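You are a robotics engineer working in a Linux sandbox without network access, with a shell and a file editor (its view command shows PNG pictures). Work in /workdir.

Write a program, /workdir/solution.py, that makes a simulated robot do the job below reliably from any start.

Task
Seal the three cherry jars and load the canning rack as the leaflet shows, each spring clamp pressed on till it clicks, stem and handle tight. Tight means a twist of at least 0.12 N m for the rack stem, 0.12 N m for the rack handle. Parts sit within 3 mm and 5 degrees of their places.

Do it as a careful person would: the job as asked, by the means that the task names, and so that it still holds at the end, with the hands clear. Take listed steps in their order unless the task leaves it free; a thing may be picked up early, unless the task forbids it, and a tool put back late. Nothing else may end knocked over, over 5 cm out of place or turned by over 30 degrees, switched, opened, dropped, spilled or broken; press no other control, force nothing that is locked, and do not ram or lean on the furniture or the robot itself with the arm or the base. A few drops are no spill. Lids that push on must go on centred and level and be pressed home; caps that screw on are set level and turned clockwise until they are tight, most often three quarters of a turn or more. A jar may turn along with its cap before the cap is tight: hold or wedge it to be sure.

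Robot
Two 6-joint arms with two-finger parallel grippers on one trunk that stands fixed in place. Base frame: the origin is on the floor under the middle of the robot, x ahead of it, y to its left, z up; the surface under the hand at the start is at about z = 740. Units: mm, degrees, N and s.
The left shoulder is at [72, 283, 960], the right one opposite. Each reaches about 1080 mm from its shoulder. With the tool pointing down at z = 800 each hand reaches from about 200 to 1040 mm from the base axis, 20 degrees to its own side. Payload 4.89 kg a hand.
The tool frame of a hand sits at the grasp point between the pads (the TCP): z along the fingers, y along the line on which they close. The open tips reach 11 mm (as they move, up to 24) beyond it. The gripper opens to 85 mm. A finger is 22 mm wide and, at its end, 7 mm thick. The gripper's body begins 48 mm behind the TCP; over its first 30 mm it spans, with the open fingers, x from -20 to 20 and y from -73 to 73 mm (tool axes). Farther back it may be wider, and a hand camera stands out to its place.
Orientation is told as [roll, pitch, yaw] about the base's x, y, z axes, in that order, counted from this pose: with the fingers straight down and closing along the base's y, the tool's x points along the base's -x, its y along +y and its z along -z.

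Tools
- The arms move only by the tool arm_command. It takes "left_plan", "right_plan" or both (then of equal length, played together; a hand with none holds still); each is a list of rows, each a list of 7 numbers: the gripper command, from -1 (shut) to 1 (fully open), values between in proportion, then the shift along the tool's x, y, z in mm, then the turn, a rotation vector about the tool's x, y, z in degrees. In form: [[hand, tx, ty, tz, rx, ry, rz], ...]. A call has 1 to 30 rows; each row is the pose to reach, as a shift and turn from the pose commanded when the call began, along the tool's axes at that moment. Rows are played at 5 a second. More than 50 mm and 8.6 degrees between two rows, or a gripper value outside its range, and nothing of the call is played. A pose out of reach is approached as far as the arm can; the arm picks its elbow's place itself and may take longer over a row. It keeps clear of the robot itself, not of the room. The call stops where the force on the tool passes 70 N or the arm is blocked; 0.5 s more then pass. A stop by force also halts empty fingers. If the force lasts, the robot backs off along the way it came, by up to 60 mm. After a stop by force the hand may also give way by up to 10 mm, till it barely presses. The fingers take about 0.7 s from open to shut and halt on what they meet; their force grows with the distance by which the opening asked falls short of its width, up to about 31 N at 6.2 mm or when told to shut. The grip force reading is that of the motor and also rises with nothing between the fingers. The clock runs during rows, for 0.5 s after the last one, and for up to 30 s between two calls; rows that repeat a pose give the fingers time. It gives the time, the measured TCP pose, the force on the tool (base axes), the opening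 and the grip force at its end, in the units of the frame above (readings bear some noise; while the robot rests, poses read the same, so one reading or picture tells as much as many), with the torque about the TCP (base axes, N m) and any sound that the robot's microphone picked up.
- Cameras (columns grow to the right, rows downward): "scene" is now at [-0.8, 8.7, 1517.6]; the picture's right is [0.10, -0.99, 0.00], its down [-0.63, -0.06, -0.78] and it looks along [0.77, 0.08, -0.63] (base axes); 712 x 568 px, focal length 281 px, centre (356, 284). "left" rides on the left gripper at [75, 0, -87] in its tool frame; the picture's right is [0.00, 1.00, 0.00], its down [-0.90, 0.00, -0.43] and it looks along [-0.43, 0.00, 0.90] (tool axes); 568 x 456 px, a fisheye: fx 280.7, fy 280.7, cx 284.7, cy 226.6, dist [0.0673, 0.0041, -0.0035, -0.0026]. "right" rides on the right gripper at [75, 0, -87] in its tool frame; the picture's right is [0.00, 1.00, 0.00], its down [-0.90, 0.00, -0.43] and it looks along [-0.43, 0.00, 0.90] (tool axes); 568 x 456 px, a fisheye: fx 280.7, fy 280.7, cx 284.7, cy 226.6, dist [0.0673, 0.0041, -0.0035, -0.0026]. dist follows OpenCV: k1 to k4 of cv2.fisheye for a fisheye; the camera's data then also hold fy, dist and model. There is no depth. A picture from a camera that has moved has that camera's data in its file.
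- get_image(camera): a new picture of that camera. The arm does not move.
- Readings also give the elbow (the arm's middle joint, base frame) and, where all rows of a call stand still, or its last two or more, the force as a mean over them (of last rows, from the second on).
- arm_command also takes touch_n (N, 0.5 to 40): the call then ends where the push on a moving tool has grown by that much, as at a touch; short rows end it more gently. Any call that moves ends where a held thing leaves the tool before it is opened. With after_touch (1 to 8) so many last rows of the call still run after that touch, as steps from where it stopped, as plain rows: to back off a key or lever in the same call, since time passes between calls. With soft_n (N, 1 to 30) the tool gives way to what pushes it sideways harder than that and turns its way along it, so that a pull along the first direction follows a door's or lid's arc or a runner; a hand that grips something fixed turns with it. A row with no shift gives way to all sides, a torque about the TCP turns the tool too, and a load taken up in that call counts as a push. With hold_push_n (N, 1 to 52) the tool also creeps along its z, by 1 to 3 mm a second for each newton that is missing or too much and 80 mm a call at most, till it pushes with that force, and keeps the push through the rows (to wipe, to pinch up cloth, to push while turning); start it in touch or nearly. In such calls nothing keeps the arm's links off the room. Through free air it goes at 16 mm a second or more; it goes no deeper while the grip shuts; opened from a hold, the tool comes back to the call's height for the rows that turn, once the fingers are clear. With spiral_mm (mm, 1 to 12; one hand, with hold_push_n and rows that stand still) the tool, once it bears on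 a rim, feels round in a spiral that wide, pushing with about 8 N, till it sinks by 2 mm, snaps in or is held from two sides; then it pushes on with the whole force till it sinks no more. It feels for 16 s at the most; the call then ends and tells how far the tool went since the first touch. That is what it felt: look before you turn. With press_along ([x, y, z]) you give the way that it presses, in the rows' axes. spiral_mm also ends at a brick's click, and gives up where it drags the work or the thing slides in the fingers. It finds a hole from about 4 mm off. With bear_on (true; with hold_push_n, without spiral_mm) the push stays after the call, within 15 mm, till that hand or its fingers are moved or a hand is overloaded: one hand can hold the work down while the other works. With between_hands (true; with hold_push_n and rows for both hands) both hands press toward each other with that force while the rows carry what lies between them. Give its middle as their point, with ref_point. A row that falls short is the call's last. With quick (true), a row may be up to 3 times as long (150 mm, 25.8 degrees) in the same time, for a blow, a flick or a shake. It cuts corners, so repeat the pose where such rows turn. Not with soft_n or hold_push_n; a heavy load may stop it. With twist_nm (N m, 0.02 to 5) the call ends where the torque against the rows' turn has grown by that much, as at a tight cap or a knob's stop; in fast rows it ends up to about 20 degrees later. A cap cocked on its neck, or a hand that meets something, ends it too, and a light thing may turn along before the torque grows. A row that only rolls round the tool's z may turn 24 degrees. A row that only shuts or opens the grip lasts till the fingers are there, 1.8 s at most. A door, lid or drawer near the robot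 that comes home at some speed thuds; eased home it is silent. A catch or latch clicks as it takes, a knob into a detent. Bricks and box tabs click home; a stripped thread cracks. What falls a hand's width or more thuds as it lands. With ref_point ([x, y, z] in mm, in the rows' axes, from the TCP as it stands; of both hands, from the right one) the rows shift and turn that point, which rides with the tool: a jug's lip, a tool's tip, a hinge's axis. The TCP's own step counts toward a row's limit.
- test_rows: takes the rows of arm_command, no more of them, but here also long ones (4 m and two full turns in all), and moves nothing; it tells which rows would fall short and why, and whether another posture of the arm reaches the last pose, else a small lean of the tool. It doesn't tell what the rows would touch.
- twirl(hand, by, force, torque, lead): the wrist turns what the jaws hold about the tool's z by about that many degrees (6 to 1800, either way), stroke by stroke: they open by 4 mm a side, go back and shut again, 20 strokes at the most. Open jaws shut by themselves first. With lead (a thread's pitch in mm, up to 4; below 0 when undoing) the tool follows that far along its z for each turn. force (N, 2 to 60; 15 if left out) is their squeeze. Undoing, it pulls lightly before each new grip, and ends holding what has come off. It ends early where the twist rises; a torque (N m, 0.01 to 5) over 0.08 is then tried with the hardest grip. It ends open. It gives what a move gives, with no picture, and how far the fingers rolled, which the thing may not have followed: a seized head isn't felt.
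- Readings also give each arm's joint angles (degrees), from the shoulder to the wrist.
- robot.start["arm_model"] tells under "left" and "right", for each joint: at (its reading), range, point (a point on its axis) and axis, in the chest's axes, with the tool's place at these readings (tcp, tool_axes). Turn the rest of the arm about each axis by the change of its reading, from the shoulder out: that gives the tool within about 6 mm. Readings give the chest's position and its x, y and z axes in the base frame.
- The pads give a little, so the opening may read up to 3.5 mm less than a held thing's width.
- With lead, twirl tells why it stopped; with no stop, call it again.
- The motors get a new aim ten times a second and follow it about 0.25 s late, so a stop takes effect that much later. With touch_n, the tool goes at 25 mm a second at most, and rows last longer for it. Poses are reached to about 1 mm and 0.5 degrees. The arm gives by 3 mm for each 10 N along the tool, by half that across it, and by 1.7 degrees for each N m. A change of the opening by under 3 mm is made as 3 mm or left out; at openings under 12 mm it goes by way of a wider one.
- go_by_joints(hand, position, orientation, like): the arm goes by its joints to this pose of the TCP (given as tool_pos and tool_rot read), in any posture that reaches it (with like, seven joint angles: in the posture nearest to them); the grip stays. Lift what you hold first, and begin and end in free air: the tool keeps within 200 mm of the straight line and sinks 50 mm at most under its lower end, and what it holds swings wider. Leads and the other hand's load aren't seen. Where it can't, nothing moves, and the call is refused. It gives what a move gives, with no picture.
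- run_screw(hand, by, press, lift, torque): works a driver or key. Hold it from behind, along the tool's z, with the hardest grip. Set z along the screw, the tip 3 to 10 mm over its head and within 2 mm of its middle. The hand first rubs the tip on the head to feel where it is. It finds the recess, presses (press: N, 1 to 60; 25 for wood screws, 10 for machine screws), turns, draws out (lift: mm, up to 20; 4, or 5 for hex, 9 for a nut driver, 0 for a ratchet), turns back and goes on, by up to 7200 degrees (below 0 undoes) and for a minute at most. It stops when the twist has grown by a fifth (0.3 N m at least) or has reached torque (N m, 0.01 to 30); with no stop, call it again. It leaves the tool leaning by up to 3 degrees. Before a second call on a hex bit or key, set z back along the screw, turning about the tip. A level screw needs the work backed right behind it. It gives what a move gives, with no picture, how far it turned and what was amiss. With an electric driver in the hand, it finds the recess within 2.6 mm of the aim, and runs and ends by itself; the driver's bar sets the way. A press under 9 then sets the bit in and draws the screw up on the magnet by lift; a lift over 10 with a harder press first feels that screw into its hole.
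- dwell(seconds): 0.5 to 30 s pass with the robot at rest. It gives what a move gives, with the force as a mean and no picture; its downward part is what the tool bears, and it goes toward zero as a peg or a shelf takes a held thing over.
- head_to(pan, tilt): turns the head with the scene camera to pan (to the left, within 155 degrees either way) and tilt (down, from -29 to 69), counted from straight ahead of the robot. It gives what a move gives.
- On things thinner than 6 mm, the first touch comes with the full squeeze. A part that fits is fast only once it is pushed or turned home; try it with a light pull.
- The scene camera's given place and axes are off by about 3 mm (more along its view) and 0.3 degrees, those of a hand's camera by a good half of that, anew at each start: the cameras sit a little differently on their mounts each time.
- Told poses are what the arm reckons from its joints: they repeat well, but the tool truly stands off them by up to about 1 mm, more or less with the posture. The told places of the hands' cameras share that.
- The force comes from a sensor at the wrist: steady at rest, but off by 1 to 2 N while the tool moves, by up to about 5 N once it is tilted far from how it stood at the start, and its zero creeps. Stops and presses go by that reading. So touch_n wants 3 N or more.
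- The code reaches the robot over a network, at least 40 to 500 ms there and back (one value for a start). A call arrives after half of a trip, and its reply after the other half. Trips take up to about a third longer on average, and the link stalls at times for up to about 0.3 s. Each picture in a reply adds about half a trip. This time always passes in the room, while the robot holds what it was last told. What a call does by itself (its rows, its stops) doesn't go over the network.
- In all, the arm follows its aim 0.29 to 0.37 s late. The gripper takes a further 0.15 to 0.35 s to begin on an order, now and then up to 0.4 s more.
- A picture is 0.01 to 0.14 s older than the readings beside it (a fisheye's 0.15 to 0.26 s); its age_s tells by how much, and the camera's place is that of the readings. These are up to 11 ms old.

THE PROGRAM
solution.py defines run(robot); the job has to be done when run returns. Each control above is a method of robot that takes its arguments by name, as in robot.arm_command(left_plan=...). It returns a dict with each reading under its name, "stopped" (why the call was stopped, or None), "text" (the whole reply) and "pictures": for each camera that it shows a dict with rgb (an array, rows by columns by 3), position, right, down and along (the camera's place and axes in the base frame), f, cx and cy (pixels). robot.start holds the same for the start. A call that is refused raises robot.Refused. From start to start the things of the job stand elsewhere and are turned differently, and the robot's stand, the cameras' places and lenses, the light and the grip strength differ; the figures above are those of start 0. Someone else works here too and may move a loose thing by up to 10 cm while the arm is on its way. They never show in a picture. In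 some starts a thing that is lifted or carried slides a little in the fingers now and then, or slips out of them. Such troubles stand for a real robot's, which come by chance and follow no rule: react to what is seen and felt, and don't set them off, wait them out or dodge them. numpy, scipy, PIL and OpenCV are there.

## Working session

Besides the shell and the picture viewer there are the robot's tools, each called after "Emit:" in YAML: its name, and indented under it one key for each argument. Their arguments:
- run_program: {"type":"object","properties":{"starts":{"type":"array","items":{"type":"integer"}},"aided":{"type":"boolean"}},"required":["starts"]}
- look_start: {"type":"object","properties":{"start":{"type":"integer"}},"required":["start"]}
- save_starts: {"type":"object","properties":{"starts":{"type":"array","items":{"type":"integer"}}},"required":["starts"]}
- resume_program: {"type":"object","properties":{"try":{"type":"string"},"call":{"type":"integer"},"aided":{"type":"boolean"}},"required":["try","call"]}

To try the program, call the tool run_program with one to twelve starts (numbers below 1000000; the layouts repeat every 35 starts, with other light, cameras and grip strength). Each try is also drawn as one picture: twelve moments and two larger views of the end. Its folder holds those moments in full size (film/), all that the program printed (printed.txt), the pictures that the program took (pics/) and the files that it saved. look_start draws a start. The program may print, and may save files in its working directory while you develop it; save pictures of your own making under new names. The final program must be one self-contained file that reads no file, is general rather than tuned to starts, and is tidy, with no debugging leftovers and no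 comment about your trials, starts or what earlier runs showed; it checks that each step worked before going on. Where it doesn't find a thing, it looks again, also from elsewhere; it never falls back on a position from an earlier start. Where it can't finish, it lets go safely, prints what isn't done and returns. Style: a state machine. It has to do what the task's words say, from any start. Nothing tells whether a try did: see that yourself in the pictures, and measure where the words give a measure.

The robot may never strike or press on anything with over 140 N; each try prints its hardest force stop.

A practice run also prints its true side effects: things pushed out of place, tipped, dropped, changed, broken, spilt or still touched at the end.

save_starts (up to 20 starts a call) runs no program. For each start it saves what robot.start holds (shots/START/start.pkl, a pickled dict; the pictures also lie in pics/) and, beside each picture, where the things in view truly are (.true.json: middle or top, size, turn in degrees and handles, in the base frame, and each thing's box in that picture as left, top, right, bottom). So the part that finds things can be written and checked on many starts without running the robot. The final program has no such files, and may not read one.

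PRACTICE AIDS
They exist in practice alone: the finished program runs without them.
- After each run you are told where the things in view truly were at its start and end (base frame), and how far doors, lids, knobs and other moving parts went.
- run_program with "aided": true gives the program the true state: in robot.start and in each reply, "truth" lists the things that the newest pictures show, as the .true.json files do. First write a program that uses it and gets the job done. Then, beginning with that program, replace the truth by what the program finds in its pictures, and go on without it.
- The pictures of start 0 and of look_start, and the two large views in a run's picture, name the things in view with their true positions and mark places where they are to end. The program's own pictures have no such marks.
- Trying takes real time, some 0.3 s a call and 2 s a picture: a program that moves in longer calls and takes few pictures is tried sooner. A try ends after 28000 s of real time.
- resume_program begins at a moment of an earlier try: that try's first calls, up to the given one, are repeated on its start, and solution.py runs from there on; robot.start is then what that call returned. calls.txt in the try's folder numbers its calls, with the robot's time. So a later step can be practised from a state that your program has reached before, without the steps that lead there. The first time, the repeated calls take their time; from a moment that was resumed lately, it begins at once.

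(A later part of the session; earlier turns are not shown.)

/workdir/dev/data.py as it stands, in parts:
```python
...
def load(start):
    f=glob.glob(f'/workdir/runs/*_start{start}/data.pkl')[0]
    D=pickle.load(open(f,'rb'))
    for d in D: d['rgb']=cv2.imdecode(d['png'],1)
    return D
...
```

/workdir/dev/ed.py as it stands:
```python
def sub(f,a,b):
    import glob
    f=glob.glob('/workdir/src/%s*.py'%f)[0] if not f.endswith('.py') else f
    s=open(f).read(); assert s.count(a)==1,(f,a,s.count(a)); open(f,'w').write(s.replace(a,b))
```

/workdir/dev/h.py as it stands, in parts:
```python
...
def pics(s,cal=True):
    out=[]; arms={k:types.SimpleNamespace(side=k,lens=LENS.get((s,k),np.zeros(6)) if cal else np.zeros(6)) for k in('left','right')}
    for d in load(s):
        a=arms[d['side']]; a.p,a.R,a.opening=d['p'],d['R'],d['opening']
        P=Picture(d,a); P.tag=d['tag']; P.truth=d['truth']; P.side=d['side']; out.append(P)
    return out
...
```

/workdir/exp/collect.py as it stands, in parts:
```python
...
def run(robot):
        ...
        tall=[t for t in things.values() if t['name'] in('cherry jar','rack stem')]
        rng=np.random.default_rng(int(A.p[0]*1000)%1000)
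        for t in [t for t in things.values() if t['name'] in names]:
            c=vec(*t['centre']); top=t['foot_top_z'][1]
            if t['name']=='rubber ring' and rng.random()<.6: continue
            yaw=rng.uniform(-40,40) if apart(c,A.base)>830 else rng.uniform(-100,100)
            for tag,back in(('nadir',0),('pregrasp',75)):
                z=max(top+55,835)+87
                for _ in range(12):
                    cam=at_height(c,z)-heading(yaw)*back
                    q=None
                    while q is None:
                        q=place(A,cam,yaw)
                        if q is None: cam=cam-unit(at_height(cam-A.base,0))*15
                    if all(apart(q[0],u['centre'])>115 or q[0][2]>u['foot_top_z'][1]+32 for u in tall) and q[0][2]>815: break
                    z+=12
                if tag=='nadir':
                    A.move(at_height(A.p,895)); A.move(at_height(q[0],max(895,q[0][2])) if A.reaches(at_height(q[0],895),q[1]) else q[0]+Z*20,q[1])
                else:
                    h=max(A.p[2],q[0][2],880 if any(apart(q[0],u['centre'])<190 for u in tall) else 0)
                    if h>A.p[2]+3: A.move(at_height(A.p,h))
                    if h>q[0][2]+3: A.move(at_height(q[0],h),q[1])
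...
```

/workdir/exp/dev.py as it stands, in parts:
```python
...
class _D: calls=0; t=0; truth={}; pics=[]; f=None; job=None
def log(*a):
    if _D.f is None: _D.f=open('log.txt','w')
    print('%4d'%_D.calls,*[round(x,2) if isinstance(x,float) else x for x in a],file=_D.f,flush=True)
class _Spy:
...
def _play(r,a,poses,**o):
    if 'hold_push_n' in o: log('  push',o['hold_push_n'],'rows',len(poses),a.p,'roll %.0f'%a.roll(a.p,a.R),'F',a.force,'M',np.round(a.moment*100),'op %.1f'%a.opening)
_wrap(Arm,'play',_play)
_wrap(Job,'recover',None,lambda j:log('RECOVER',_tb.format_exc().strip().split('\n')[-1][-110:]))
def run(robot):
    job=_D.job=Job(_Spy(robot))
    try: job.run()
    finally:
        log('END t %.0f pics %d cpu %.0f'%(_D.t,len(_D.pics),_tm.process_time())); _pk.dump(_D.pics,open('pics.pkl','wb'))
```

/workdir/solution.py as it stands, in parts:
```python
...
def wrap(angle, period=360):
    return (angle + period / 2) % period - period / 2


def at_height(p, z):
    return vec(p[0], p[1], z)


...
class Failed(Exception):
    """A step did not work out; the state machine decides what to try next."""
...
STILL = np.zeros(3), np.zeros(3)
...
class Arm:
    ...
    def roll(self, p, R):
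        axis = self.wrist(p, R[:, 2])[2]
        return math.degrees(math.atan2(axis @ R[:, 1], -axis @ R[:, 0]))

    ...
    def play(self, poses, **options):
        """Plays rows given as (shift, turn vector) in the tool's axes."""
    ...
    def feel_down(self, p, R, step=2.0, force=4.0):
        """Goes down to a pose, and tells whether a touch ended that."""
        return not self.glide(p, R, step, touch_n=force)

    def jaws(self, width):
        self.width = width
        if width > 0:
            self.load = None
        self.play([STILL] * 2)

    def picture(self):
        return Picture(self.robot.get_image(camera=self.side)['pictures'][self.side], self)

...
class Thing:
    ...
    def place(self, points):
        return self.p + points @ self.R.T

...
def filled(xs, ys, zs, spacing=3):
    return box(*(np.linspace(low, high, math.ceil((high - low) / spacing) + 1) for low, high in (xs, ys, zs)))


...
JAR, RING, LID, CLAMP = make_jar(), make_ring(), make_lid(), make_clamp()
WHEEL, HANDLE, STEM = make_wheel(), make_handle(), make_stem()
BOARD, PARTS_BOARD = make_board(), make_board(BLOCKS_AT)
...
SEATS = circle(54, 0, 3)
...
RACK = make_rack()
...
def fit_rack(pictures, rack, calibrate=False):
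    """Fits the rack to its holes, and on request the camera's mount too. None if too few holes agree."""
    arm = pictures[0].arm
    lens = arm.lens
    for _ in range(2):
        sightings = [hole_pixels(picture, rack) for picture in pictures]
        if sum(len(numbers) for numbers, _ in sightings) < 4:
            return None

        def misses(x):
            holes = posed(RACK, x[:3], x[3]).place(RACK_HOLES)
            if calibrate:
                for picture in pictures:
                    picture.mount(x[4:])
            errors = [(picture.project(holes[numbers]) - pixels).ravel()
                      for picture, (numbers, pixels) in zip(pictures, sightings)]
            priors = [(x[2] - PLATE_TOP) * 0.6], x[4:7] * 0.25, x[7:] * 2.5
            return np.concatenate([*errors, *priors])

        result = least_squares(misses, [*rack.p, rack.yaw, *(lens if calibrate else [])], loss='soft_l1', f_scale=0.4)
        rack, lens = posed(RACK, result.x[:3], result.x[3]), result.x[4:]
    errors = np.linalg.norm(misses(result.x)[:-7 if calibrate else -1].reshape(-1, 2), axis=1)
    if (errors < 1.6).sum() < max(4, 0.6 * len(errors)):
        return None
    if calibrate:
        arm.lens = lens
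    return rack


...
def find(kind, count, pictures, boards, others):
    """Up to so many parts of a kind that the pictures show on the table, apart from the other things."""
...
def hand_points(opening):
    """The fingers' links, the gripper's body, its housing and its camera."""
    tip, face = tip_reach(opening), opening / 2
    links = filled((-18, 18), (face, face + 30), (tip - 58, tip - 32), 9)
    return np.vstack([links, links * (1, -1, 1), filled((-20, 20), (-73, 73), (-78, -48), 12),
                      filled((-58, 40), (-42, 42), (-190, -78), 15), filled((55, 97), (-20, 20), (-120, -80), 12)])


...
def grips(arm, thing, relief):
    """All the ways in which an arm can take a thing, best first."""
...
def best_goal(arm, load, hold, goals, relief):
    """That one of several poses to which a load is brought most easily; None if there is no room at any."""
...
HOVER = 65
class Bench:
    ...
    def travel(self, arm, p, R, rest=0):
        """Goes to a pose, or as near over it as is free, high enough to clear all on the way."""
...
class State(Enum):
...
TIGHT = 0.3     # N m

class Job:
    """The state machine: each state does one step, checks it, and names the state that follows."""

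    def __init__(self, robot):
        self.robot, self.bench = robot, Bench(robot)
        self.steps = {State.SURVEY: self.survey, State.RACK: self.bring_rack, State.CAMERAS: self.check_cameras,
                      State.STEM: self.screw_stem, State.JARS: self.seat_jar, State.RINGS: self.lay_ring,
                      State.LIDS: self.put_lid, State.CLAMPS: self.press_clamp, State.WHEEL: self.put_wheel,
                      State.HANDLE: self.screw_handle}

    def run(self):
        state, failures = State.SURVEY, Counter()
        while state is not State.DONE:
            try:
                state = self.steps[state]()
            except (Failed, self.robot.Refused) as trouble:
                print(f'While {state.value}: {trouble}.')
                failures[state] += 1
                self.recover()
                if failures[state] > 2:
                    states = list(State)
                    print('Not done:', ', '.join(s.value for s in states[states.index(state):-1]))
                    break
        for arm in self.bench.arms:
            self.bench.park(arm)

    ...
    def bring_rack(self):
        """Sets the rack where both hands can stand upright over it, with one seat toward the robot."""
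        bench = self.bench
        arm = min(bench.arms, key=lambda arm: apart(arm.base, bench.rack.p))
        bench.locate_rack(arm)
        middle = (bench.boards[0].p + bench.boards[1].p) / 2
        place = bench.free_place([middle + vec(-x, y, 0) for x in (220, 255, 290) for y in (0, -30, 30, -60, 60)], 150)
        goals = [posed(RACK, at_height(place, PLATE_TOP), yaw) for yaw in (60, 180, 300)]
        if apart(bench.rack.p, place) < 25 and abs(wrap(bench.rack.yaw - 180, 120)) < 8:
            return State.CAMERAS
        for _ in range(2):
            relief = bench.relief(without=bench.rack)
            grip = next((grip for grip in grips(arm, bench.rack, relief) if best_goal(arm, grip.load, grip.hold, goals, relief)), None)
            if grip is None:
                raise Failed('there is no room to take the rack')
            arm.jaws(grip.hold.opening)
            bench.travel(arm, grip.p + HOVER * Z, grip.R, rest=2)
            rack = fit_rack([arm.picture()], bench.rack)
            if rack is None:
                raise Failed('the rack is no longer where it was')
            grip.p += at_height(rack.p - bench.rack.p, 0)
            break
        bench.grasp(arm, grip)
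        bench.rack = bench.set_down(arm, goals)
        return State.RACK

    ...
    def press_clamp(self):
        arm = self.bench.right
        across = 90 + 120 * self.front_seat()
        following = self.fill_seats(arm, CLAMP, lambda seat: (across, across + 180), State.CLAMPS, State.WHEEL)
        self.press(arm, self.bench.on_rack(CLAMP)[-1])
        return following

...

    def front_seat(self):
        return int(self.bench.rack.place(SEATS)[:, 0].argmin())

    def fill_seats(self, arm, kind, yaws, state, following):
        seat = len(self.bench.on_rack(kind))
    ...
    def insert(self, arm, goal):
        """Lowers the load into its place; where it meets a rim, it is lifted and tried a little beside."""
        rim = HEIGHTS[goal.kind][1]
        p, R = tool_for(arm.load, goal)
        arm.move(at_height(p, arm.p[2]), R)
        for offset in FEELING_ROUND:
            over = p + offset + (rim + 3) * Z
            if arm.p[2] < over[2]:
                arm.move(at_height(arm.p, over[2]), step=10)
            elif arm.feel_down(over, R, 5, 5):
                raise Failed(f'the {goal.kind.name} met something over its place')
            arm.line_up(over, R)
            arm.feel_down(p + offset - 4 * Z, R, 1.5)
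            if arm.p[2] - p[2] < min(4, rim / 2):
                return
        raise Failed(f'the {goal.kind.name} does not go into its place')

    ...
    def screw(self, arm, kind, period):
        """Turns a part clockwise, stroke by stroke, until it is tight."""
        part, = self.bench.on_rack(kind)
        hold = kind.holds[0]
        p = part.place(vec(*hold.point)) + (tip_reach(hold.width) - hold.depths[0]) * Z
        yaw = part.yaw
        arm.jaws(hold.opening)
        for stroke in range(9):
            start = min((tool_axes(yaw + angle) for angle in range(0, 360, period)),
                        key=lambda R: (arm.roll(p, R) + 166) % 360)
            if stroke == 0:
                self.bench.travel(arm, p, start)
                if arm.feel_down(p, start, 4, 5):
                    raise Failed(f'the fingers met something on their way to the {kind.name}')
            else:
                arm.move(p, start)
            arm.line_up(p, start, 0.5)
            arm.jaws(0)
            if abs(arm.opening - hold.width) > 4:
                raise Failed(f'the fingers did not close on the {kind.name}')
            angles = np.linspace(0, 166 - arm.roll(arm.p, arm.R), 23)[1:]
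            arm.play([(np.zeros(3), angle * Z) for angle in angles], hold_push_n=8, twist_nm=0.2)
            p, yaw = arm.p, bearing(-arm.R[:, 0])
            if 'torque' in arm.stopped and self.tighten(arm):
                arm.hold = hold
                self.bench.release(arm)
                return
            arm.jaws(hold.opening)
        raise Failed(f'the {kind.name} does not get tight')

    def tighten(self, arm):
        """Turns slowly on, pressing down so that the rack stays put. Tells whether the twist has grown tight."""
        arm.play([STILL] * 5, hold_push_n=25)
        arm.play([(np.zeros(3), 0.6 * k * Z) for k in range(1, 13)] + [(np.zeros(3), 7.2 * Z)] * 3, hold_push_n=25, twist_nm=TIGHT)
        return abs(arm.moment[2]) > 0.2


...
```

```bash
cd /workdir; head -60 runs/022_start6/log.txt | cut -c1-170; tail -2 runs/022_start6/log.txt; cat dev/base2.py | grep -n -i -A14 "def screw\|def stroke" | head -50
```

```text
  44 stock wh69 ha81 st73 cl62 cl58 cl39
  44 stock ja43 ja43 ja40 ri74 ri70 ri69 li63 li63 li55
  49 GRASP rack hold 0 lean 0 cost 8 roll -33
  54  grasped op 7.5 err [ 0.2  0.5 -0.1]
  59   touch [603.8  55.7 747.2] short 8.2 F [ 0.   0.1 -5. ]
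  59  release rack [603.8  55.7 747.2] t0 y180 s0.00 lean 0 F [ 0.   0.1 -5. ]
  79 lens left [ 0.7 -0.5  1.5] [ 0.6  0.1 -0. ]
  94 lens right [-0.2  1.  -0.5] [-0.   1.  -1.9]
  97  seen #35 stem [ 926.3 -159.9  748. ] t0 y1 s0.49
 100  seen #36 stem [ 926.5 -160.1  748. ] t0 y0 s0.61
 100 GRASP stem hold 0 lean 6 cost 11 roll -111
 104  grasped op 20.1 err [-0.3 -0.1 -0.4]
 109  inhand d [-0.1  0.6  0.6] r [-0.7  0.2 -0.1] s 0.63<-0.47 rack [605.5  56.1] jar 
 109 INSERT #38 stem [605.5  56.1 757.5] t0 y0 s0.00
 112   touch [605.4  55.7 761.6] short 8.1 F [-1.3 -0.2  0.1]
 119   touch [605.1  55.7 761.7] short 8.2 F [-0.7  0.2 -0.9]
 131   touch [606.5  57.5 763.8] short 10.3 F [-0.7  1.   0. ]
 135   touch [604.7  55.8 756.9] short 3.4 F [ 0.2 -2.6 -0.6]
 135  release stem [604.7  55.8 756.9] t0 y-0 s0.00 lean 6 F [ 0.2 -2.6 -0.6]
 143  confirm #40 stem [606.3  56.2 757.4] t0 y-1 s0.72 d [ 0.8  0.2 -0.1] dyaw -1
 149   push 8 rows 22 [605.2  56.7 833.6] roll 166 F [-1.   2.4  6.8] M [-10.   5.   3.] op 20.1
 156   push 8 rows 22 [605.1  56.7 832.1] roll 166 F [-1.9 -1.7  7.4] M [-6.  1.  2.] op 20.1
 161   push 8 rows 22 [604.9  56.8 831.2] roll 166 F [-1.9 -1.2  9.2] M [-1.  8.  2.] op 20.1
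 166   push 8 rows 22 [605.1  56.9 830. ] roll 166 F [-3.8 -2.8  9.9] M [-2. -6.  3.] op 20.1
 171   STOP stopped in row 18 (right hand): the torque grew by the amount asked; the command
 171   push 8 rows 22 [604.9  56.4 828.9] roll 92 F [ 1.4 -0.5 -0.1] M [-14.   1. -14.] op 20.1
 172   push 25 rows 5 [605.   56.5 828.9] roll 91 F [-4.7 -4.4 24.6] M [-23.  22. -10.] op 20.1
 173   STOP stopped in row 6 (right hand): the torque grew by the amount asked; the commande
 173   push 25 rows 15 [604.8  56.5 828.6] roll 93 F [ 0.3 -0.1  0.9] M [-14.  -4.   3.] op 20.1
 178   STOP stopped in row 2 (right hand): the torque grew by the amount asked; the commande
 178   push 8 rows 22 [605.   57.  828.5] roll -147 F [-0.2  0.9  0.1] M [-10.   0.  -3.] op 20.1
 179   push 25 rows 5 [605.1  57.1 828.5] roll -147 F [-6.1 -3.7 25. ] M [-22.  17.   1.] op 20.1
 180   STOP stopped in row 9 (right hand): the torque grew by the amount asked; the commande
 180   push 25 rows 15 [605.   57.  828.1] roll -144 F [-0.8  0.   1.3] M [-11.   1.  -5.] op 20.1
 184   STOP stopped in row 2 (right hand): the torque grew by the amount asked; the commande
 184   push 8 rows 22 [605.6  57.2 827.4] roll -145 F [1.3 1.  0.5] M [-15. -12.  -2.] op 20.1
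 185   push 25 rows 5 [605.7  57.3 827.3] roll -145 F [-5.7 -3.7 25.1] M [-28.  12.  10.] op 20.1
 186   STOP stopped in row 7 (right hand): the torque grew by the amount asked; the commande
 186   push 25 rows 15 [605.7  57.2 827. ] roll -141 F [-1.3  0.3  0.9] M [-16. -11.   2.] op 20.1
 190   STOP stopped in row 2 (right hand): the torque grew by the amount asked; the commande
 190   push 8 rows 22 [605.7  57.2 825.9] roll -143 F [0.3 1.2 0.6] M [ -6.  -9. -19.] op 20.1
 191   push 25 rows 5 [605.7  57.3 825.9] roll -143 F [-6.1 -4.  25.1] M [-17.  14.   7.] op 20.1
 192   STOP stopped in row 8 (right hand): the torque grew by the amount asked; the commande
 192   push 25 rows 15 [605.7  57.2 825.7] roll -139 F [-1.5 -1.2  1.8] M [11. -8.  5.] op 20.1
 196   STOP stopped in row 2 (right hand): the torque grew by the amount asked; the commande
 196   push 8 rows 22 [605.8  57.  824.9] roll -139 F [0.1 0.5 0.2] M [ -6.  -2. -15.] op 20.1
 197   push 25 rows 5 [605.9  57.  824.8] roll -139 F [-5.8 -4.1 25. ] M [-19.  22.  -4.] op 20.1
 198   STOP stopped in row 5 (right hand): the torque grew by the amount asked; the commande
 198   push 25 rows 15 [605.9  57.  824.8] roll -138 F [-1.4 -0.3  2.7] M [ -6. -11.   4.] op 20.1
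 199 RECOVER <run_path>.Failed: the stem does not get tight
 207   STOP stopped in row 3 (right hand): the torque grew by the amount asked; the commande
 207   push 8 rows 22 [605.4  56.3 834.3] roll -135 F [2.3 1.7 0.6] M [-14.   2.  -8.] op 20.1
 208   push 25 rows 5 [605.5  56.3 834.2] roll -135 F [-1.9 -2.4 24.9] M [-29.  20.   9.] op 20.1
 209   STOP stopped in row 4 (right hand): the torque grew by the amount asked; the commande
 209   push 25 rows 15 [605.4  56.3 834.1] roll -134 F [-0.2  0.5  2.6] M [-12.  -6.  -2.] op 20.1
 213   STOP stopped in row 2 (right hand): the torque grew by the amount asked; the commande
 213   push 8 rows 22 [605.5  56.5 833.8] roll -135 F [-0.1  1.6  0.5] M [-10.  -2. -10.] op 20.1
 214   push 25 rows 5 [605.6  56.6 833.7] roll -135 F [-5.9 -3.2 25.9] M [-22.  21.   5.] op 20.1
 215   STOP stopped in row 7 (right hand): the torque grew by the amount asked; the commande
 215   push 25 rows 15 [605.5  56.5 833.5] roll -132 F [0.1 0.2 1.8] M [-3.  4.  1.] op 20.1
 323 RECOVER <run_path>.Failed: the stem does not get tight
 329 END t 567 pics 41 cpu 47
```

```bash
cd /workdir/dev
python3 - <<'E'
from ed import sub
sub('60','''    links = filled((-18, 18), (face, face + 30), (tip - 58, tip - 32), 9)
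''','''    links = np.vstack([filled((-17, 17), (face, face + reach), (tip - up, tip - up), 9)
                       for up, reach in ((32, 19), (41, 25), (50, 30), (59, 34))])
''')
sub('80','for yaw in (60, 180, 300)]','for yaw in (0, 120, 240)]')
sub('80','abs(wrap(bench.rack.yaw - 180, 120)) < 8','abs(wrap(bench.rack.yaw, 120)) < 8')
sub('80','with one seat toward the robot','with one seat straight ahead')
sub('80','across = 90 + 120 * self.front_seat()','across = 90')
sub('80','''    def front_seat(self):
        return int(self.bench.rack.place(SEATS)[:, 0].argmin())

''','')
sub('80','''        for _ in range(2):
            relief = bench.relief(without=bench.rack)
            grip = next((grip for grip in grips(arm, bench.rack, relief) if best_goal(arm, grip.load, grip.hold, goals, relief)), None)
            if grip is None:
                raise Failed('there is no room to take the rack')
            arm.jaws(grip.hold.opening)
            bench.travel(arm, grip.p + HOVER * Z, grip.R, rest=2)
            rack = fit_rack([arm.picture()], bench.rack)
            if rack is None:
                raise Failed('the rack is no longer where it was')
            grip.p += at_height(rack.p - bench.rack.p, 0)
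            break
''','''        relief = bench.relief(without=bench.rack)
        usable = (grip for grip in grips(arm, bench.rack, relief) if best_goal(arm, grip.load, grip.hold, goals, relief))
        grip = next(usable, None)
        if grip is None:
            raise Failed('there is no room to take the rack')
        arm.jaws(grip.hold.opening)
        bench.travel(arm, grip.p + HOVER * Z, grip.R, rest=2)
        rack = fit_rack([arm.picture()], bench.rack)
        if rack is None:
            raise Failed('the rack is no longer where it was')
        grip.p += at_height(rack.p - bench.rack.p, 0)
''')
sub('80','''            arm.feel_down(p + offset - 4 * Z, R, 1.5)
            if arm''','''            arm.feel_down(p + offset - 4 * Z, R, 1.5)
            if arm.p[2] - p[2] > min(4, rim / 2) and goal.kind is not RING and not offset.any():
                arm.play([STILL] * 2, hold_push_n=10, spiral_mm=3.5, press_along=list(-arm.R[2]))
            if arm''')
sub('80','''166 - arm.roll(arm.p, arm.R), 23)''','''160 - arm.roll(arm.p, arm.R), 23)''')
sub('80','hold_push_n=8, twist_nm=0.2)','hold_push_n=12, twist_nm=0.15)')
sub('80',"if 'torque' in arm.stopped and self.tighten(arm):","if ('torque' in arm.stopped or stroke > 4) and self.tighten(arm):")
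sub('80','''        arm.play([STILL] * 5, hold_push_n=25)
        arm.play([(np.zeros(3), 0.6 * k * Z) for k in range(1, 13)] + [(np.zeros(3), 7.2 * Z)] * 3, hold_push_n=25, twist_nm=TIGHT)
        return abs(arm.moment[2]) > 0.2
''','''        for _ in range(12):
            arm.play([STILL] * 2 + [(np.zeros(3), 0.8 * Z)] * 3, hold_push_n=25)
            if arm.moment[2] > TIGHT:
                return True
        return False
''')
sub('80','''        state, failures = State.SURVEY, Counter()
''','''        state, failures = self.first, Counter()
''')
sub('80','''class Job:
    """The state machine: each state does one step, checks it, and names the state that follows."""
''','''class Job:
    """The state machine: each state does one step, checks it, and names the state that follows."""
    first = State.SURVEY
''')
sub('../exp/dev.py','''def run(robot):
    job=_D.job=Job(_Spy(robot))
''','''_K={k.name:k for k in(JAR,RING,LID,CLAMP,WHEEL,HANDLE,STEM,RACK)}; _CK={}
def _ck(job,st):
    b=job.bench; e=lambda L:[(t.kind.name,t.p,t.R) for t in L]
    _CK[_D.calls]=dict(state=st.name,boards=e(b.boards),rack=b.rack and e([b.rack]),loose=e(b.loose),mounted=e(b.mounted),lens=[a.lens for a in b.arms],width=[a.width for a in b.arms],active=b.active and b.active.side,
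        more={k:v for k,v in vars(job).items() if k not in('robot','bench','steps')})
    _pk.dump(_CK,open('ck.pkl','wb')); log('==',st.name,'t %.0f'%_D.t)
RESUME=None
def run(robot):
    job=_D.job=Job(_Spy(robot))
    for st,f in list(job.steps.items()): job.steps[st]=lambda st=st,f=f:(_ck(job,st),f())[1]
    if RESUME:
        import glob; c=_pk.load(open(glob.glob('/workdir/runs/%s/ck.pkl'%RESUME[0])[0],'rb'))[RESUME[1]]; b=job.bench; u=lambda L:[Thing(_K[n],p,R) for n,p,R in L]
        b.boards=[Thing(k,p,R) for k,(n,p,R) in zip((BOARD,PARTS_BOARD),c['boards'])]; b.rack=u(c['rack'])[0]; b.loose=u(c['loose']); b.mounted=u(c['mounted'])
        for a,l,w in zip(b.arms,c['lens'],c['width']):
            a.lens,a.width=l,w
            if a.side==c['active']: b.active=a
        vars(job).update(c['more']); job.first=State[c['state']]; _D.calls=RESUME[1]
''')
sub('../exp/dev.py',"'op %.1f'%a.opening)\n_wrap(Arm,'play'","'op %.1f'%a.opening,a.text[a.text.find('spiral')-20:][:150].split('\\n')[0] if 'spiral_mm' in o else '')\n_wrap(Arm,'play'")
E
cat > ../mk.sh <<'E'
#!/bin/bash
# mk.sh [final | RUN CALL]
cd /workdir; if [ "$1" = final ]; then cat src/*.py > solution.py; else cat src/*.py exp/dev.py > solution.py; [ -n "$2" ] && sed -i "s/^RESUME=None/RESUME=('$1',$2)/" solution.py; fi; python3 -m py_compile solution.py
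E
../mk.sh
```

```text
(no output)
```

Emit:
run_program:
  starts: [6,1,19]
  aided: true

```text
start 6: the program ran to its end; ended at 1176 s after 750 calls; force stops 0; side effects: none; picture: runs/023_start6/film.png
truly, at the start (base frame, mm): canning rack middle [827.0, 24.0, 752.0], turned -98.0 degrees; cherry jar middle [700.0, 451.0, 785.0], turned -128.0 degrees; rubber ring middle [719.0, 346.0, 757.0], turned 180.0 degrees; glass lid middle [723.0, 258.0, 753.0], turned -90.0 degrees; cherry jar middle [823.0, 431.0, 785.0], turned -90.0 degrees; rubber ring middle [819.0, 346.0, 757.0], turned 180.0 degrees; glass lid middle [809.0, 231.0, 753.0], turned -149.0 degrees; cherry jar middle [960.0, 469.0, 785.0], turned 3.0 degrees; rubber ring middle [919.0, 346.0, 757.0], turned 180.0 degrees; glass lid middle [907.0, 221.0, 753.0], turned 54.0 degrees; retainer wheel middle [764.0, -345.0, 754.0], turned 81.0 degrees; spring clamp middle [715.0, -160.0, 768.0], turned -90.0 degrees; spring clamp middle [770.0, -160.0, 768.0], turned -90.0 degrees; spring clamp middle [910.0, -225.0, 755.0], turned -29.0 degrees; rack stem middle [925.0, -160.0, 802.0], turned -90.0 degrees; rack handle middle [912.0, -317.0, 764.0], turned 31.0 degrees
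truly, at the end (base frame, mm): canning rack middle [611.0, 59.0, 752.0], turned -155.0 degrees; cherry jar middle [589.0, 109.0, 784.0], turned -156.0 degrees; rubber ring middle [588.0, 113.0, 814.0], turned 116.0 degrees; glass lid middle [589.0, 110.0, 821.0], turned -137.0 degrees; cherry jar middle [580.0, 15.0, 784.0], turned -49.0 degrees; rubber ring middle [577.0, 11.0, 814.0], turned -124.0 degrees; glass lid middle [579.0, 16.0, 821.0], turned -165.0 degrees; cherry jar middle [666.0, 55.0, 784.0], turned 7.0 degrees; rubber ring middle [670.0, 54.0, 814.0], turned -5.0 degrees; glass lid middle [666.0, 54.0, 821.0], turned 13.0 degrees; retainer wheel middle [569.0, -233.0, 746.0], turned 32.0 degrees; spring clamp middle [589.0, 109.0, 820.0], turned -155.0 degrees; spring clamp middle [580.0, 15.0, 820.0], turned -155.0 degrees; spring clamp middle [666.0, 55.0, 820.0], turned 24.0 degrees; rack stem middle [611.0, 59.0, 806.0], turned -95.0 degrees; rack handle middle [913.0, -319.0, 764.0], turned 30.0 degrees
While setting the rack within reach: the rack slipped out of the fingers.
While putting the wheel on: there is no room to fit the wheel.
While putting the wheel on: the fingers did not close on the wheel.
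While putting the wheel on: there is no room to fit the wheel.
Not done: putting the wheel on, screwing the handle on

start 1: the program crashed; ended at 1641 s after 1004 calls; force stops 0; side effects: canning clamp is still touched; picture: runs/023_start1/film.png
truly, at the start (base frame, mm): canning rack middle [781.0, 13.0, 752.0], turned -106.0 degrees; cherry jar middle [678.0, 419.0, 785.0], turned 79.0 degrees; rubber ring middle [721.0, 305.0, 757.0], turned 180.0 degrees; glass lid middle [725.0, 217.0, 753.0], turned -90.0 degrees; cherry jar middle [788.0, 390.0, 785.0], turned 38.0 degrees; rubber ring middle [821.0, 305.0, 757.0], turned 180.0 degrees; glass lid middle [825.0, 217.0, 753.0], turned -90.0 degrees; cherry jar middle [950.0, 493.0, 767.0], turned 7.0 degrees; rubber ring middle [921.0, 305.0, 757.0], turned 180.0 degrees; glass lid middle [910.0, 212.0, 753.0], turned 51.0 degrees; retainer wheel middle [742.0, -336.0, 754.0], turned -63.0 degrees; spring clamp middle [706.0, -231.0, 755.0], turned 3.0 degrees; spring clamp middle [959.0, -344.0, 755.0], turned 116.0 degrees; spring clamp middle [836.0, -146.0, 751.0], turned 133.0 degrees; rack stem middle [925.0, -210.0, 802.0], turned -90.0 degrees; rack handle middle [875.0, -288.0, 764.0], turned -20.0 degrees
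truly, at the end (base frame, mm): canning rack middle [602.0, 9.0, 752.0], turned -149.0 degrees; cherry jar middle [574.0, 56.0, 784.0], turned 53.0 degrees; rubber ring middle [572.0, 58.0, 814.0], turned 120.0 degrees; glass lid middle [575.0, 55.0, 821.0], turned -52.0 degrees; cherry jar middle [576.0, -39.0, 784.0], turned 50.0 degrees; rubber ring middle [574.0, -43.0, 814.0], turned -119.0 degrees; glass lid middle [576.0, -39.0, 821.0], turned -82.0 degrees; cherry jar middle [665.0, 14.0, 800.0], turned -65.0 degrees; rubber ring middle [662.0, 10.0, 830.0], turned 1.0 degrees; glass lid middle [655.0, 8.0, 835.0], turned 54.0 degrees; retainer wheel middle [742.0, -336.0, 754.0], turned -63.0 degrees; spring clamp middle [574.0, 56.0, 820.0], turned 31.0 degrees; spring clamp middle [657.0, 9.0, 835.0], turned -149.0 degrees; spring clamp middle [576.0, -39.0, 820.0], turned -150.0 degrees; rack stem middle [602.0, 9.0, 806.0], turned 21.0 degrees; rack handle middle [875.0, -288.0, 764.0], turned -20.0 degrees
While setting the rack within reach: the rack slipped out of the fingers.
While screwing the stem in: the stem met something over its place.
While seating the jars: the jar met something over its place.
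While seating the jars: the jar slipped out of the fingers.
While pressing the clamps on: the clamp does not click.
Traceback (most recent call last):
  File "solution.py", line 1478, in run
    state = self.steps[state]()
  File "solution.py", line 1761, in <lambda>
    for st,f in list(job.steps.items()): job.steps[st]=lambda st=st,f=f:(_ck(job,st),f())[1]
                                                                                     ~^^
  File "solution.py", line 1566, in press_clamp
    self.press(arm, self.bench.on_rack(CLAMP)[-1])
    ~~~~~~~~~~^^^^^^^^^^^^^^^^^^^^^^^^^^^^^^^^^^^^
  File "solution.py", line 1660, in press
    raise Failed('the clamp does not click')
<run_path>.Failed: the clamp does not click

During handling of the above exception, another exception occurred:

Traceback (most recent call last):
  File "solution.py", line 1769, in run
    try: job.run()
         ~~~~~~~^^
  File "solution.py", line 1482, in run
    self.recover()
    ~~~~~~~~~~~~^^
  File "solution.py", line 1726, in new
    r=old(*a,**k)
  File "solution.py", line 1499, in recover
    arm.move(arm.p + 50 * Z, step=15)
    ~~~~~~~~^^^^^^^^^^^^^^^^^^^^^^^^^
  File "solution.py", line 181, in move
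    if not self.glide(p, R, **options):
           ~~~~~~~~~~^^^^^^^^^^^^^^^^^
  File "solution.py", line 177, in glide
    raise Failed(f'the {self.side} arm does not reach {np.round(p)}')
<run_path>.Failed: the right arm does not reach [663.  13. 910.]

start 19: the program ran to its end; ended at 1184 s after 764 calls; force stops 0; side effects: none; picture: runs/023_start19/film.png
truly, at the start (base frame, mm): canning rack middle [806.0, 57.0, 752.0], turned -94.0 degrees; cherry jar middle [653.0, 437.0, 781.0], turned -7.0 degrees; rubber ring middle [721.0, 355.0, 757.0], turned 180.0 degrees; glass lid middle [725.0, 267.0, 753.0], turned -90.0 degrees; cherry jar middle [831.0, 460.0, 785.0], turned 75.0 degrees; rubber ring middle [821.0, 355.0, 757.0], turned 180.0 degrees; glass lid middle [822.0, 245.0, 753.0], turned -173.0 degrees; cherry jar middle [949.0, 446.0, 785.0], turned 158.0 degrees; rubber ring middle [921.0, 355.0, 757.0], turned 180.0 degrees; glass lid middle [916.0, 217.0, 752.0], turned -6.0 degrees; retainer wheel middle [731.0, -303.0, 754.0], turned -45.0 degrees; spring clamp middle [732.0, -98.0, 753.0], turned 117.0 degrees; spring clamp middle [819.0, -187.0, 755.0], turned -38.0 degrees; spring clamp middle [826.0, -128.0, 755.0], turned 164.0 degrees; rack stem middle [925.0, -160.0, 802.0], turned -90.0 degrees; rack handle middle [1052.0, -362.0, 756.0], turned -109.0 degrees
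truly, at the end (base frame, mm): canning rack middle [604.0, 60.0, 752.0], turned -152.0 degrees; cherry jar middle [579.0, 108.0, 784.0], turned -26.0 degrees; rubber ring middle [578.0, 111.0, 814.0], turned 117.0 degrees; glass lid middle [580.0, 109.0, 821.0], turned -123.0 degrees; cherry jar middle [575.0, 13.0, 784.0], turned 112.0 degrees; rubber ring middle [573.0, 10.0, 814.0], turned -125.0 degrees; glass lid middle [575.0, 13.0, 821.0], turned 168.0 degrees; cherry jar middle [658.0, 58.0, 784.0], turned 156.0 degrees; rubber ring middle [662.0, 59.0, 814.0], turned -4.0 degrees; glass lid middle [658.0, 59.0, 821.0], turned -40.0 degrees; retainer wheel middle [731.0, -303.0, 754.0], turned -45.0 degrees; spring clamp middle [579.0, 108.0, 820.0], turned 27.0 degrees; spring clamp middle [819.0, -187.0, 755.0], turned -38.0 degrees; spring clamp middle [575.0, 13.0, 820.0], turned 28.0 degrees; rack stem middle [604.0, 60.0, 806.0], turned -93.0 degrees; rack handle middle [1052.0, -362.0, 756.0], turned -109.0 degrees
While pressing the clamps on: there is no room to take the clamp.
While pressing the clamps on: there is no room to take the clamp.
While pressing the clamps on: there is no room to take the clamp.
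Not done: pressing the clamps on, putting the wheel on, screwing the handle on
```

```bash
cd /workdir; cat runs/023_start6/log.txt | grep -v "push 12\|grasped\| release" | sed 's/stopped in row [0-9]* //' | cut -c1-150
```

```text
   0 == SURVEY t 0
  44 stock wh70 ha62 st72 cl63 cl60 cl43
  44 stock ja44 ja42 ja40 ri70 ri69 ri68 li61 li61 li54
  44 == RACK t 0
  49 GRASP rack hold 0 lean 0 cost 8 roll -33
  54   STOP (left hand): the held thing left the tool; the commanded pose i
  54 RECOVER <run_path>.Failed: the rack slipped out of the fingers
  56 == RACK t 96
  61 GRASP rack hold 0 lean 0 cost 8 roll -33
  80   touch [603.6  55.4 747.1] short 8.1 F [ 0.7  0.  -5.2]
  83 == RACK t 129
  85 == CAMERAS t 0
  99 lens left [ 0.7 -0.9  1.5] [ 1.7  0.3 -0.6]
 114 lens right [-0.4  0.6 -0.5] [ 1.5  0.8 -2.7]
 114 == STEM t 0
 117  seen #37 stem [ 926.4 -160.   748. ] t0 y1 s0.50
 120  seen #38 stem [ 926.6 -160.1  748. ] t0 y-0 s0.65
 120 GRASP stem hold 0 lean 6 cost 11 roll -110
 130  inhand d [-0.4  0.7  0.9] r [-0.9 -0.  -0.1] s 0.55<-0.42 rack [605.3  55.7] jar 
 130 INSERT #40 stem [605.3  55.7 757.5] t0 y4 s0.00
 136   touch [605.1  55.8 761.8] short 8.3 F [-0.1  0.5  0.2]
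 137   push 10 rows 2 [599.3  51.9 833. ] roll -91 F [-2.2 -4.7  8.7] M [-10.  -7.  -1.] op 20.1 an, tilt: [5.2, 43.5]
 145  confirm #42 stem [601.3  51.1 756.6] t1 y3 s0.72 d [-4.  -4.6 -0.9] dyaw -1
 191   STOP (right hand): the torque grew by the amount asked; the command
 192   push 25 rows 5 [611.4  59.  826.7] roll 90 F [-5.6 -4.7 24.8] M [-19.  20.  19.] op 20.1 
 193   push 25 rows 5 [611.4  59.  826.7] roll 90 F [-5.6 -4.9 25.4] M [-14.  20.  22.] op 20.1 
 194   push 25 rows 5 [611.4  59.  826.7] roll 91 F [-4.7 -4.6 23.7] M [-13.  24.  22.] op 20.1 
 195   push 25 rows 5 [611.4  59.  826.7] roll 92 F [-5.  -4.2 23.7] M [-18.  19.  22.] op 20.1 
 196   push 25 rows 5 [611.4  59.  826.6] roll 93 F [-5.3 -4.5 23.7] M [-14.  18.  22.] op 20.1 
 197   push 25 rows 5 [611.4  59.1 826.6] roll 93 F [-5.3 -4.8 25.6] M [-13.  21.  15.] op 20.1 
 198   push 25 rows 5 [611.3  59.1 826.5] roll 94 F [-5.1 -4.7 25.7] M [-15.  22.  19.] op 20.1 
 199   push 25 rows 5 [611.4  59.  826.3] roll 95 F [-5.  -3.8 23.6] M [-28.  12.  22.] op 20.1 
 200   push 25 rows 5 [611.4  59.  826.3] roll 96 F [-4.5 -3.5 23.9] M [-28.  22.  21.] op 20.1 
 201   push 25 rows 5 [611.3  59.  826.3] roll 96 F [-4.7 -3.6 23.8] M [-25.  19.  32.] op 20.1 
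 204 == JARS t 367
 229 stock ja49 ja47 ja46 ri67 ri59 ri57 li64 li62 li62
 232  seen #53 jar [700.4 451.1 748. ] t0 y11 s0.59
 235  seen #54 jar [700.3 451.3 748. ] t0 y8 s0.55
 235 GRASP jar hold 0 lean 0 cost 8 roll 15
 249  inhand d [-0.3 -0.2  1. ] r [-0.2  1.9 -0.1] s 0.46<-0.41 rack [611.2  59.2] jar 
 249 INSERT #56 jar [588.4 108.2 746.5] t0 y-20 s0.00
 252   touch [588.3 109.3 747.3] short 4.8 F [ 0.  -0.1 -1.7]
 259  confirm #58 jar [589.  108.9 746.8] t1 y-19 s0.57 d [0.6 0.8 0.3] dyaw 1
 259 == JARS t 0
 263  seen #59 jar [823.4 430.8 748. ] t0 y-16 s0.59
 266  seen #60 jar [823.4 430.9 748. ] t0 y-16 s0.55
 266 GRASP jar hold 0 lean 0 cost 8 roll 41
 278  inhand d [-0.   0.1  1.5] r [-0.3  2.1 -0. ] s 0.45<-0.47 rack [611.6  59.5] jar 
 278 INSERT #62 jar [580.7  15.2 746.5] t0 y25 s0.00
 285   touch [579.9  15.2 747.3] short 4.8 F [ 0.1 -0.6 -2. ]
 292  confirm #64 jar [580.5  15.2 746.9] t1 y24 s0.58 d [-0.2 -0.   0.4] dyaw -1
 292 == JARS t 0
 295  seen #65 jar [960.3 468.7 748. ] t0 y-6 s0.52
 298  seen #66 jar [960.6 468.7 748. ] t0 y-10 s0.50
 298 GRASP jar hold 0 lean 6 cost 11 roll -3
 308  inhand d [0.4 0.  1.2] r [-0.2  2.  -0. ] s 0.41<-0.40 rack [611.4  59.4] jar 
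 308 INSERT #68 jar [665.2  54.7 746.5] t0 y-5 s0.00
 316   touch [665.6  54.6 747.1] short 4.6 F [ 0.8 -0.9 -2. ]
 322  confirm #70 jar [664.2  55.3 746.7] t1 y-4 s0.58 d [-1.   0.7  0.2] dyaw 1
 322 == RINGS t 0
 325  seen #71 ring [723.1 346.2 756. ] t0 y180 s0.66
 328  seen #72 ring [723.2 346.2 756. ] t0 y180 s0.68
 328 GRASP ring hold 0 lean 0 cost 12 roll 6
 339  inhand d [-0.5 -0.  -0.5] r [ 0.  -0.3  0. ] s 0.29<-0.15 rack [611.2  59.4] jar [ 0.7 -0.6]
 339 INSERT #74 ring [588.7 109.3 813. ] t0 y115 s0.00
 352   touch [588.7 109.4 812.9] short 3.7 F [-0.8  0.5  1.2]
 359  confirm #76 ring [588.9 108.2 811.8] t2 y116 s0.78 d [ 0.3 -1.1 -1.2] dyaw 1
 359 == RINGS t 0
 363  seen #77 ring [823.1 345.9 756. ] t0 y180 s0.71
 366  seen #78 ring [823.  345.9 756. ] t0 y180 s0.72
 366 GRASP ring hold 0 lean 0 cost 12 roll 5
 378  inhand d [-0.3  0.  -0.5] r [ 0.  -0.5 -0. ] s 0.35<-0.24 rack [611.2  59.6] jar [0.  0.5]
 378 INSERT #80 ring [579.7  15.1 813. ] t0 y-125 s0.00
 381   touch [579.5  15.  813.1] short 4.0 F [-0.5  0.4  0.5]
 388  confirm #82 ring [579.4  15.3 813. ] t2 y-125 s0.74 d [-0.3  0.2  0. ] dyaw 0
 388 == RINGS t 0
 392  seen #83 ring [923.  345.7 756. ] t0 y180 s0.69
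 395  seen #84 ring [923.  345.7 756. ] t0 y-180 s0.71
 395 GRASP ring hold 0 lean 0 cost 12 roll 4
 406  inhand d [-1.9 -0.  -2. ] r [-0.   3.8  0. ] s 0.29<-0.04 rack [611.5  59.5] jar [-0.5 -1.2]
 406 INSERT #86 ring [666.6  54.9 813. ] t0 y-5 s0.00
 410   touch [666.8  54.7 812.8] short 4.0 F [ 0.4 -0.3  0.8]
 417  confirm #88 ring [666.1  54.4 812.2] t1 y-4 s0.73 d [-0.5 -0.5 -0.8] dyaw 1
 417 == LIDS t 0
 423  seen #89 lid [723.  258.1 748. ] t0 y-1 s0.63
 426  seen #90 lid [723.1 258.3 748. ] t0 y-3 s0.66
 426 GRASP lid hold 0 lean 0 cost 8 roll -152
 436  inhand d [-0.2  0.  -0.7] r [ 0.  -0.3 -0. ] s 0.75<-0.59 rack [611.2  59.6] jar [ 1.  -0.4]
 436 INSERT #92 lid [588.3 109.6 815. ] t0 y-50 s0.00
 446   touch [588.7 109.5 815. ] short 4.0 F [ 0.  -0.2  1.1]
 452  confirm #94 lid [589.3 108.9 814.6] t6 y-51 s0.62 d [ 1.  -0.7 -0.4] dyaw -1
 452 == LIDS t 0
 456  seen #95 lid [808.8 231.  748. ] t0 y-1 s0.64
 459  seen #96 lid [808.7 231.3 748. ] t0 y-4 s0.67
 459 GRASP lid hold 0 lean 0 cost 8 roll -109
 469  inhand d [ 0.6  0.2 -0.6] r [-0.  -0.7 -0. ] s 0.74<-0.66 rack [611.2  59.3] jar [0.8 1.2]
 469 INSERT #98 lid [578.7  15.3 815. ] t0 y-20 s0.00
 475   touch [578.7  15.4 814.5] short 3.5 F [ 0.3 -0.1 -0.6]
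 481  confirm #100 lid [578.7  15.5 815. ] t1 y-21 s0.70 d [-0.   0.2 -0. ] dyaw -1
 481 == LIDS t 0
 485  seen #101 lid [906.9 221.  748. ] t0 y3 s0.60
 488  seen #102 lid [906.8 220.9 748. ] t0 y5 s0.66
 488 GRASP lid hold 0 lean 0 cost 8 roll -94
 498  inhand d [ 0.5 -0.  -0.9] r [ 0.  -0.3  0. ] s 0.71<-0.64 rack [611.3  59.4] jar [-0.3 -1.4]
 498 INSERT #104 lid [666.4  55.  815. ] t0 y-35 s0.00
 511   touch [666.4  54.5 814.9] short 3.9 F [0.4 0.3 0.6]
 517  confirm #106 lid [666.4  54.6 815.1] t3 y-37 s0.76 d [-0.1 -0.4  0.1] dyaw -2
 517 == CLAMPS t 0
 521  seen #107 clamp [ 716.9 -160.4  748. ] t0 y90 s0.65
 524  seen #108 clamp [ 716.8 -159.9  748. ] t0 y90 s0.64
 524 GRASP clamp hold 0 lean 6 cost 19 roll -77
 537  inhand d [-0.2 -0.  -1.8] r [-0.2 -1.2 -0.6] s 0.58<-0.42 rack [612.7  59.7] jar [ 0.5 -0.5]
 537 INSERT #110 clamp [590.2 109.3 805.5] t0 y25 s0.00
 547  confirm #112 clamp [590.7 109.5 804.8] t1 y24 s0.77 d [ 0.6  0.2 -0.7] dyaw -0
 550   touch [590.5 109.9 858.8] short 6.0 F [0.  0.5 1.7]
 551   HEARD : snap
 551   push 36 rows 12 [591.2 110.8 855.6] roll 10 F [-3.5 -3.  37.3] M [ -1. -10.   2.] op 0.0 
 552 == CLAMPS t 880
 557  seen #113 clamp [ 774.3 -160.8  748. ] t0 y89 s0.64
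 560  seen #114 clamp [ 774.2 -159.6  748. ] t0 y89 s0.61
 560 GRASP clamp hold 0 lean 0 cost 16 roll -79
 570  inhand d [-0.6  0.  -3.6] r [-0.1 -1.9 -0.1] s 0.59<-0.37 rack [612.8  59.7] jar [0.1 1.4]
 570 INSERT #116 clamp [580.5  15.  805.5] t0 y25 s0.00
 585  confirm #118 clamp [581.7  14.6 804.4] t3 y25 s0.76 d [ 1.2 -0.3 -1.1] dyaw -0
 590   touch [580.9  14.3 859. ] short 6.2 F [0.4 0.6 0.9]
 591   HEARD : snap
 591   push 36 rows 12 [582.   15.3 856.1] roll 3 F [-3.5 -2.6 35.6] M [-1. -8.  1.] op 0.0 
 592 == CLAMPS t 937
 597  seen #119 clamp [ 921.3 -212.3  755. ] t90 y-29 s0.48
 600  seen #120 clamp [ 921.7 -211.3  755. ] t90 y-29 s0.50
 600 GRASP clamp hold 1 lean 45 cost 36 roll -62
 609   touch [ 570.7 -234.6  739.6] short 8.1 F [-1.6 -1.6 -1. ]
 615  seen #121 clamp [ 572.  -234.2  740. ] t0 y10 s0.66
 618  seen #122 clamp [ 572.  -234.4  740. ] t0 y10 s0.71
 618 GRASP clamp hold 0 lean 0 cost 8 roll -4
 628  inhand d [-0.5 -0.  -1.4] r [-0.1 -2.  -0.2] s 0.61<-0.50 rack [612.5  59.9] jar [-0.5 -0.5]
 628 INSERT #124 clamp [667.   55.  805.5] t0 y25 s0.00
 636   touch [667.   55.2 803.2] short 1.7 F [0.  0.8 1.3]
 642  confirm #126 clamp [666.2  54.  803.7] t2 y24 s0.77 d [-0.8 -0.9 -1.8] dyaw -0
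 646   touch [667.5  55.2 858.9] short 6.1 F [0.1 0.6 1.7]
 647   HEARD : snap
 647   push 36 rows 12 [668.7  56.1 856.2] roll 3 F [-3.7 -2.  36.8] M [  0. -11.   1.] op 0.0 
 648 == WHEEL t 1024
 652  seen #127 wheel [ 765.8 -345.5  748. ] t0 y21 s0.67
 655  seen #128 wheel [ 765.9 -345.7  748. ] t0 y20 s0.67
 655 GRASP wheel hold 0 lean 12 cost 14 roll -32
 662 RECOVER <run_path>.Failed: there is no room to fit the wheel
 667   touch [ 570.5 -234.4  739.9] short 8.5 F [-0.1  0.4  0.6]
 670 == WHEEL t 1063
 692 stock wh70 ha67
 696  seen #140 wheel [ 570.6 -234.   740. ] t0 y-9 s0.70
 699  seen #141 wheel [ 570.9 -234.1  740. ] t0 y-9 s0.70
 699 GRASP wheel hold 0 lean 12 cost 14 roll 6
 704 RECOVER <run_path>.Failed: the fingers did not close on the wheel
 706 == WHEEL t 1110
 727 stock wh70 ha74
 730  seen #152 wheel [ 574.6 -183.8  740. ] t0 y-8 s0.70
 733  seen #153 wheel [ 574.4 -184.   740. ] t0 y-8 s0.70
 733 GRASP wheel hold 0 lean 12 cost 14 roll 10
 740 RECOVER <run_path>.Failed: there is no room to fit the wheel
 745   touch [ 569.8 -233.8  739.9] short 8.5 F [0.6 2.  0. ]
 750 END t 1176 pics 155 cpu 132
```

```bash
cd /workdir; ls -l --time-style=full-iso runs/023_start*/{log.txt,film.png,calls.txt} runs/022_start6/{log.txt,film.png} | awk '{print $7,$9}'; ls -l --time-style=full-iso runs/023_start6/pics | awk 'NR>1{print $7,$9}' | grep png | awk 'NR%14==1' ; uptime; free -m
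```

```text
00:00:00.000000000 runs/022_start6/film.png
14:14:29.343744429 runs/022_start6/log.txt
00:00:00.000000000 runs/023_start1/calls.txt
00:00:00.000000000 runs/023_start1/film.png
14:58:19.351546198 runs/023_start1/log.txt
00:00:00.000000000 runs/023_start19/calls.txt
00:00:00.000000000 runs/023_start19/film.png
14:47:34.183828146 runs/023_start19/log.txt
00:00:00.000000000 runs/023_start6/calls.txt
00:00:00.000000000 runs/023_start6/film.png
14:47:58.519829173 runs/023_start6/log.txt
00:00:00.000000000 000_left.png
00:00:00.000000000 033_left.png
00:00:00.000000000 103_left.png
00:00:00.000000000 151_right.png
00:00:00.000000000 267_left.png
00:00:00.000000000 344_left.png
00:00:00.000000000 428_left.png
00:00:00.000000000 501_left.png
00:00:00.000000000 581_right.png
00:00:00.000000000 676_right.png
00:00:00.000000000 740_right.png
00:00:00.000000000 781_right.png
 17:14:01 up  9:32,  0 users,  load average: 0.01, 0.00, 0.00
               total        used        free      shared  buff/cache   available
Mem:            3984         291        3782          13          70        3693
Swap:              0           0           0
```

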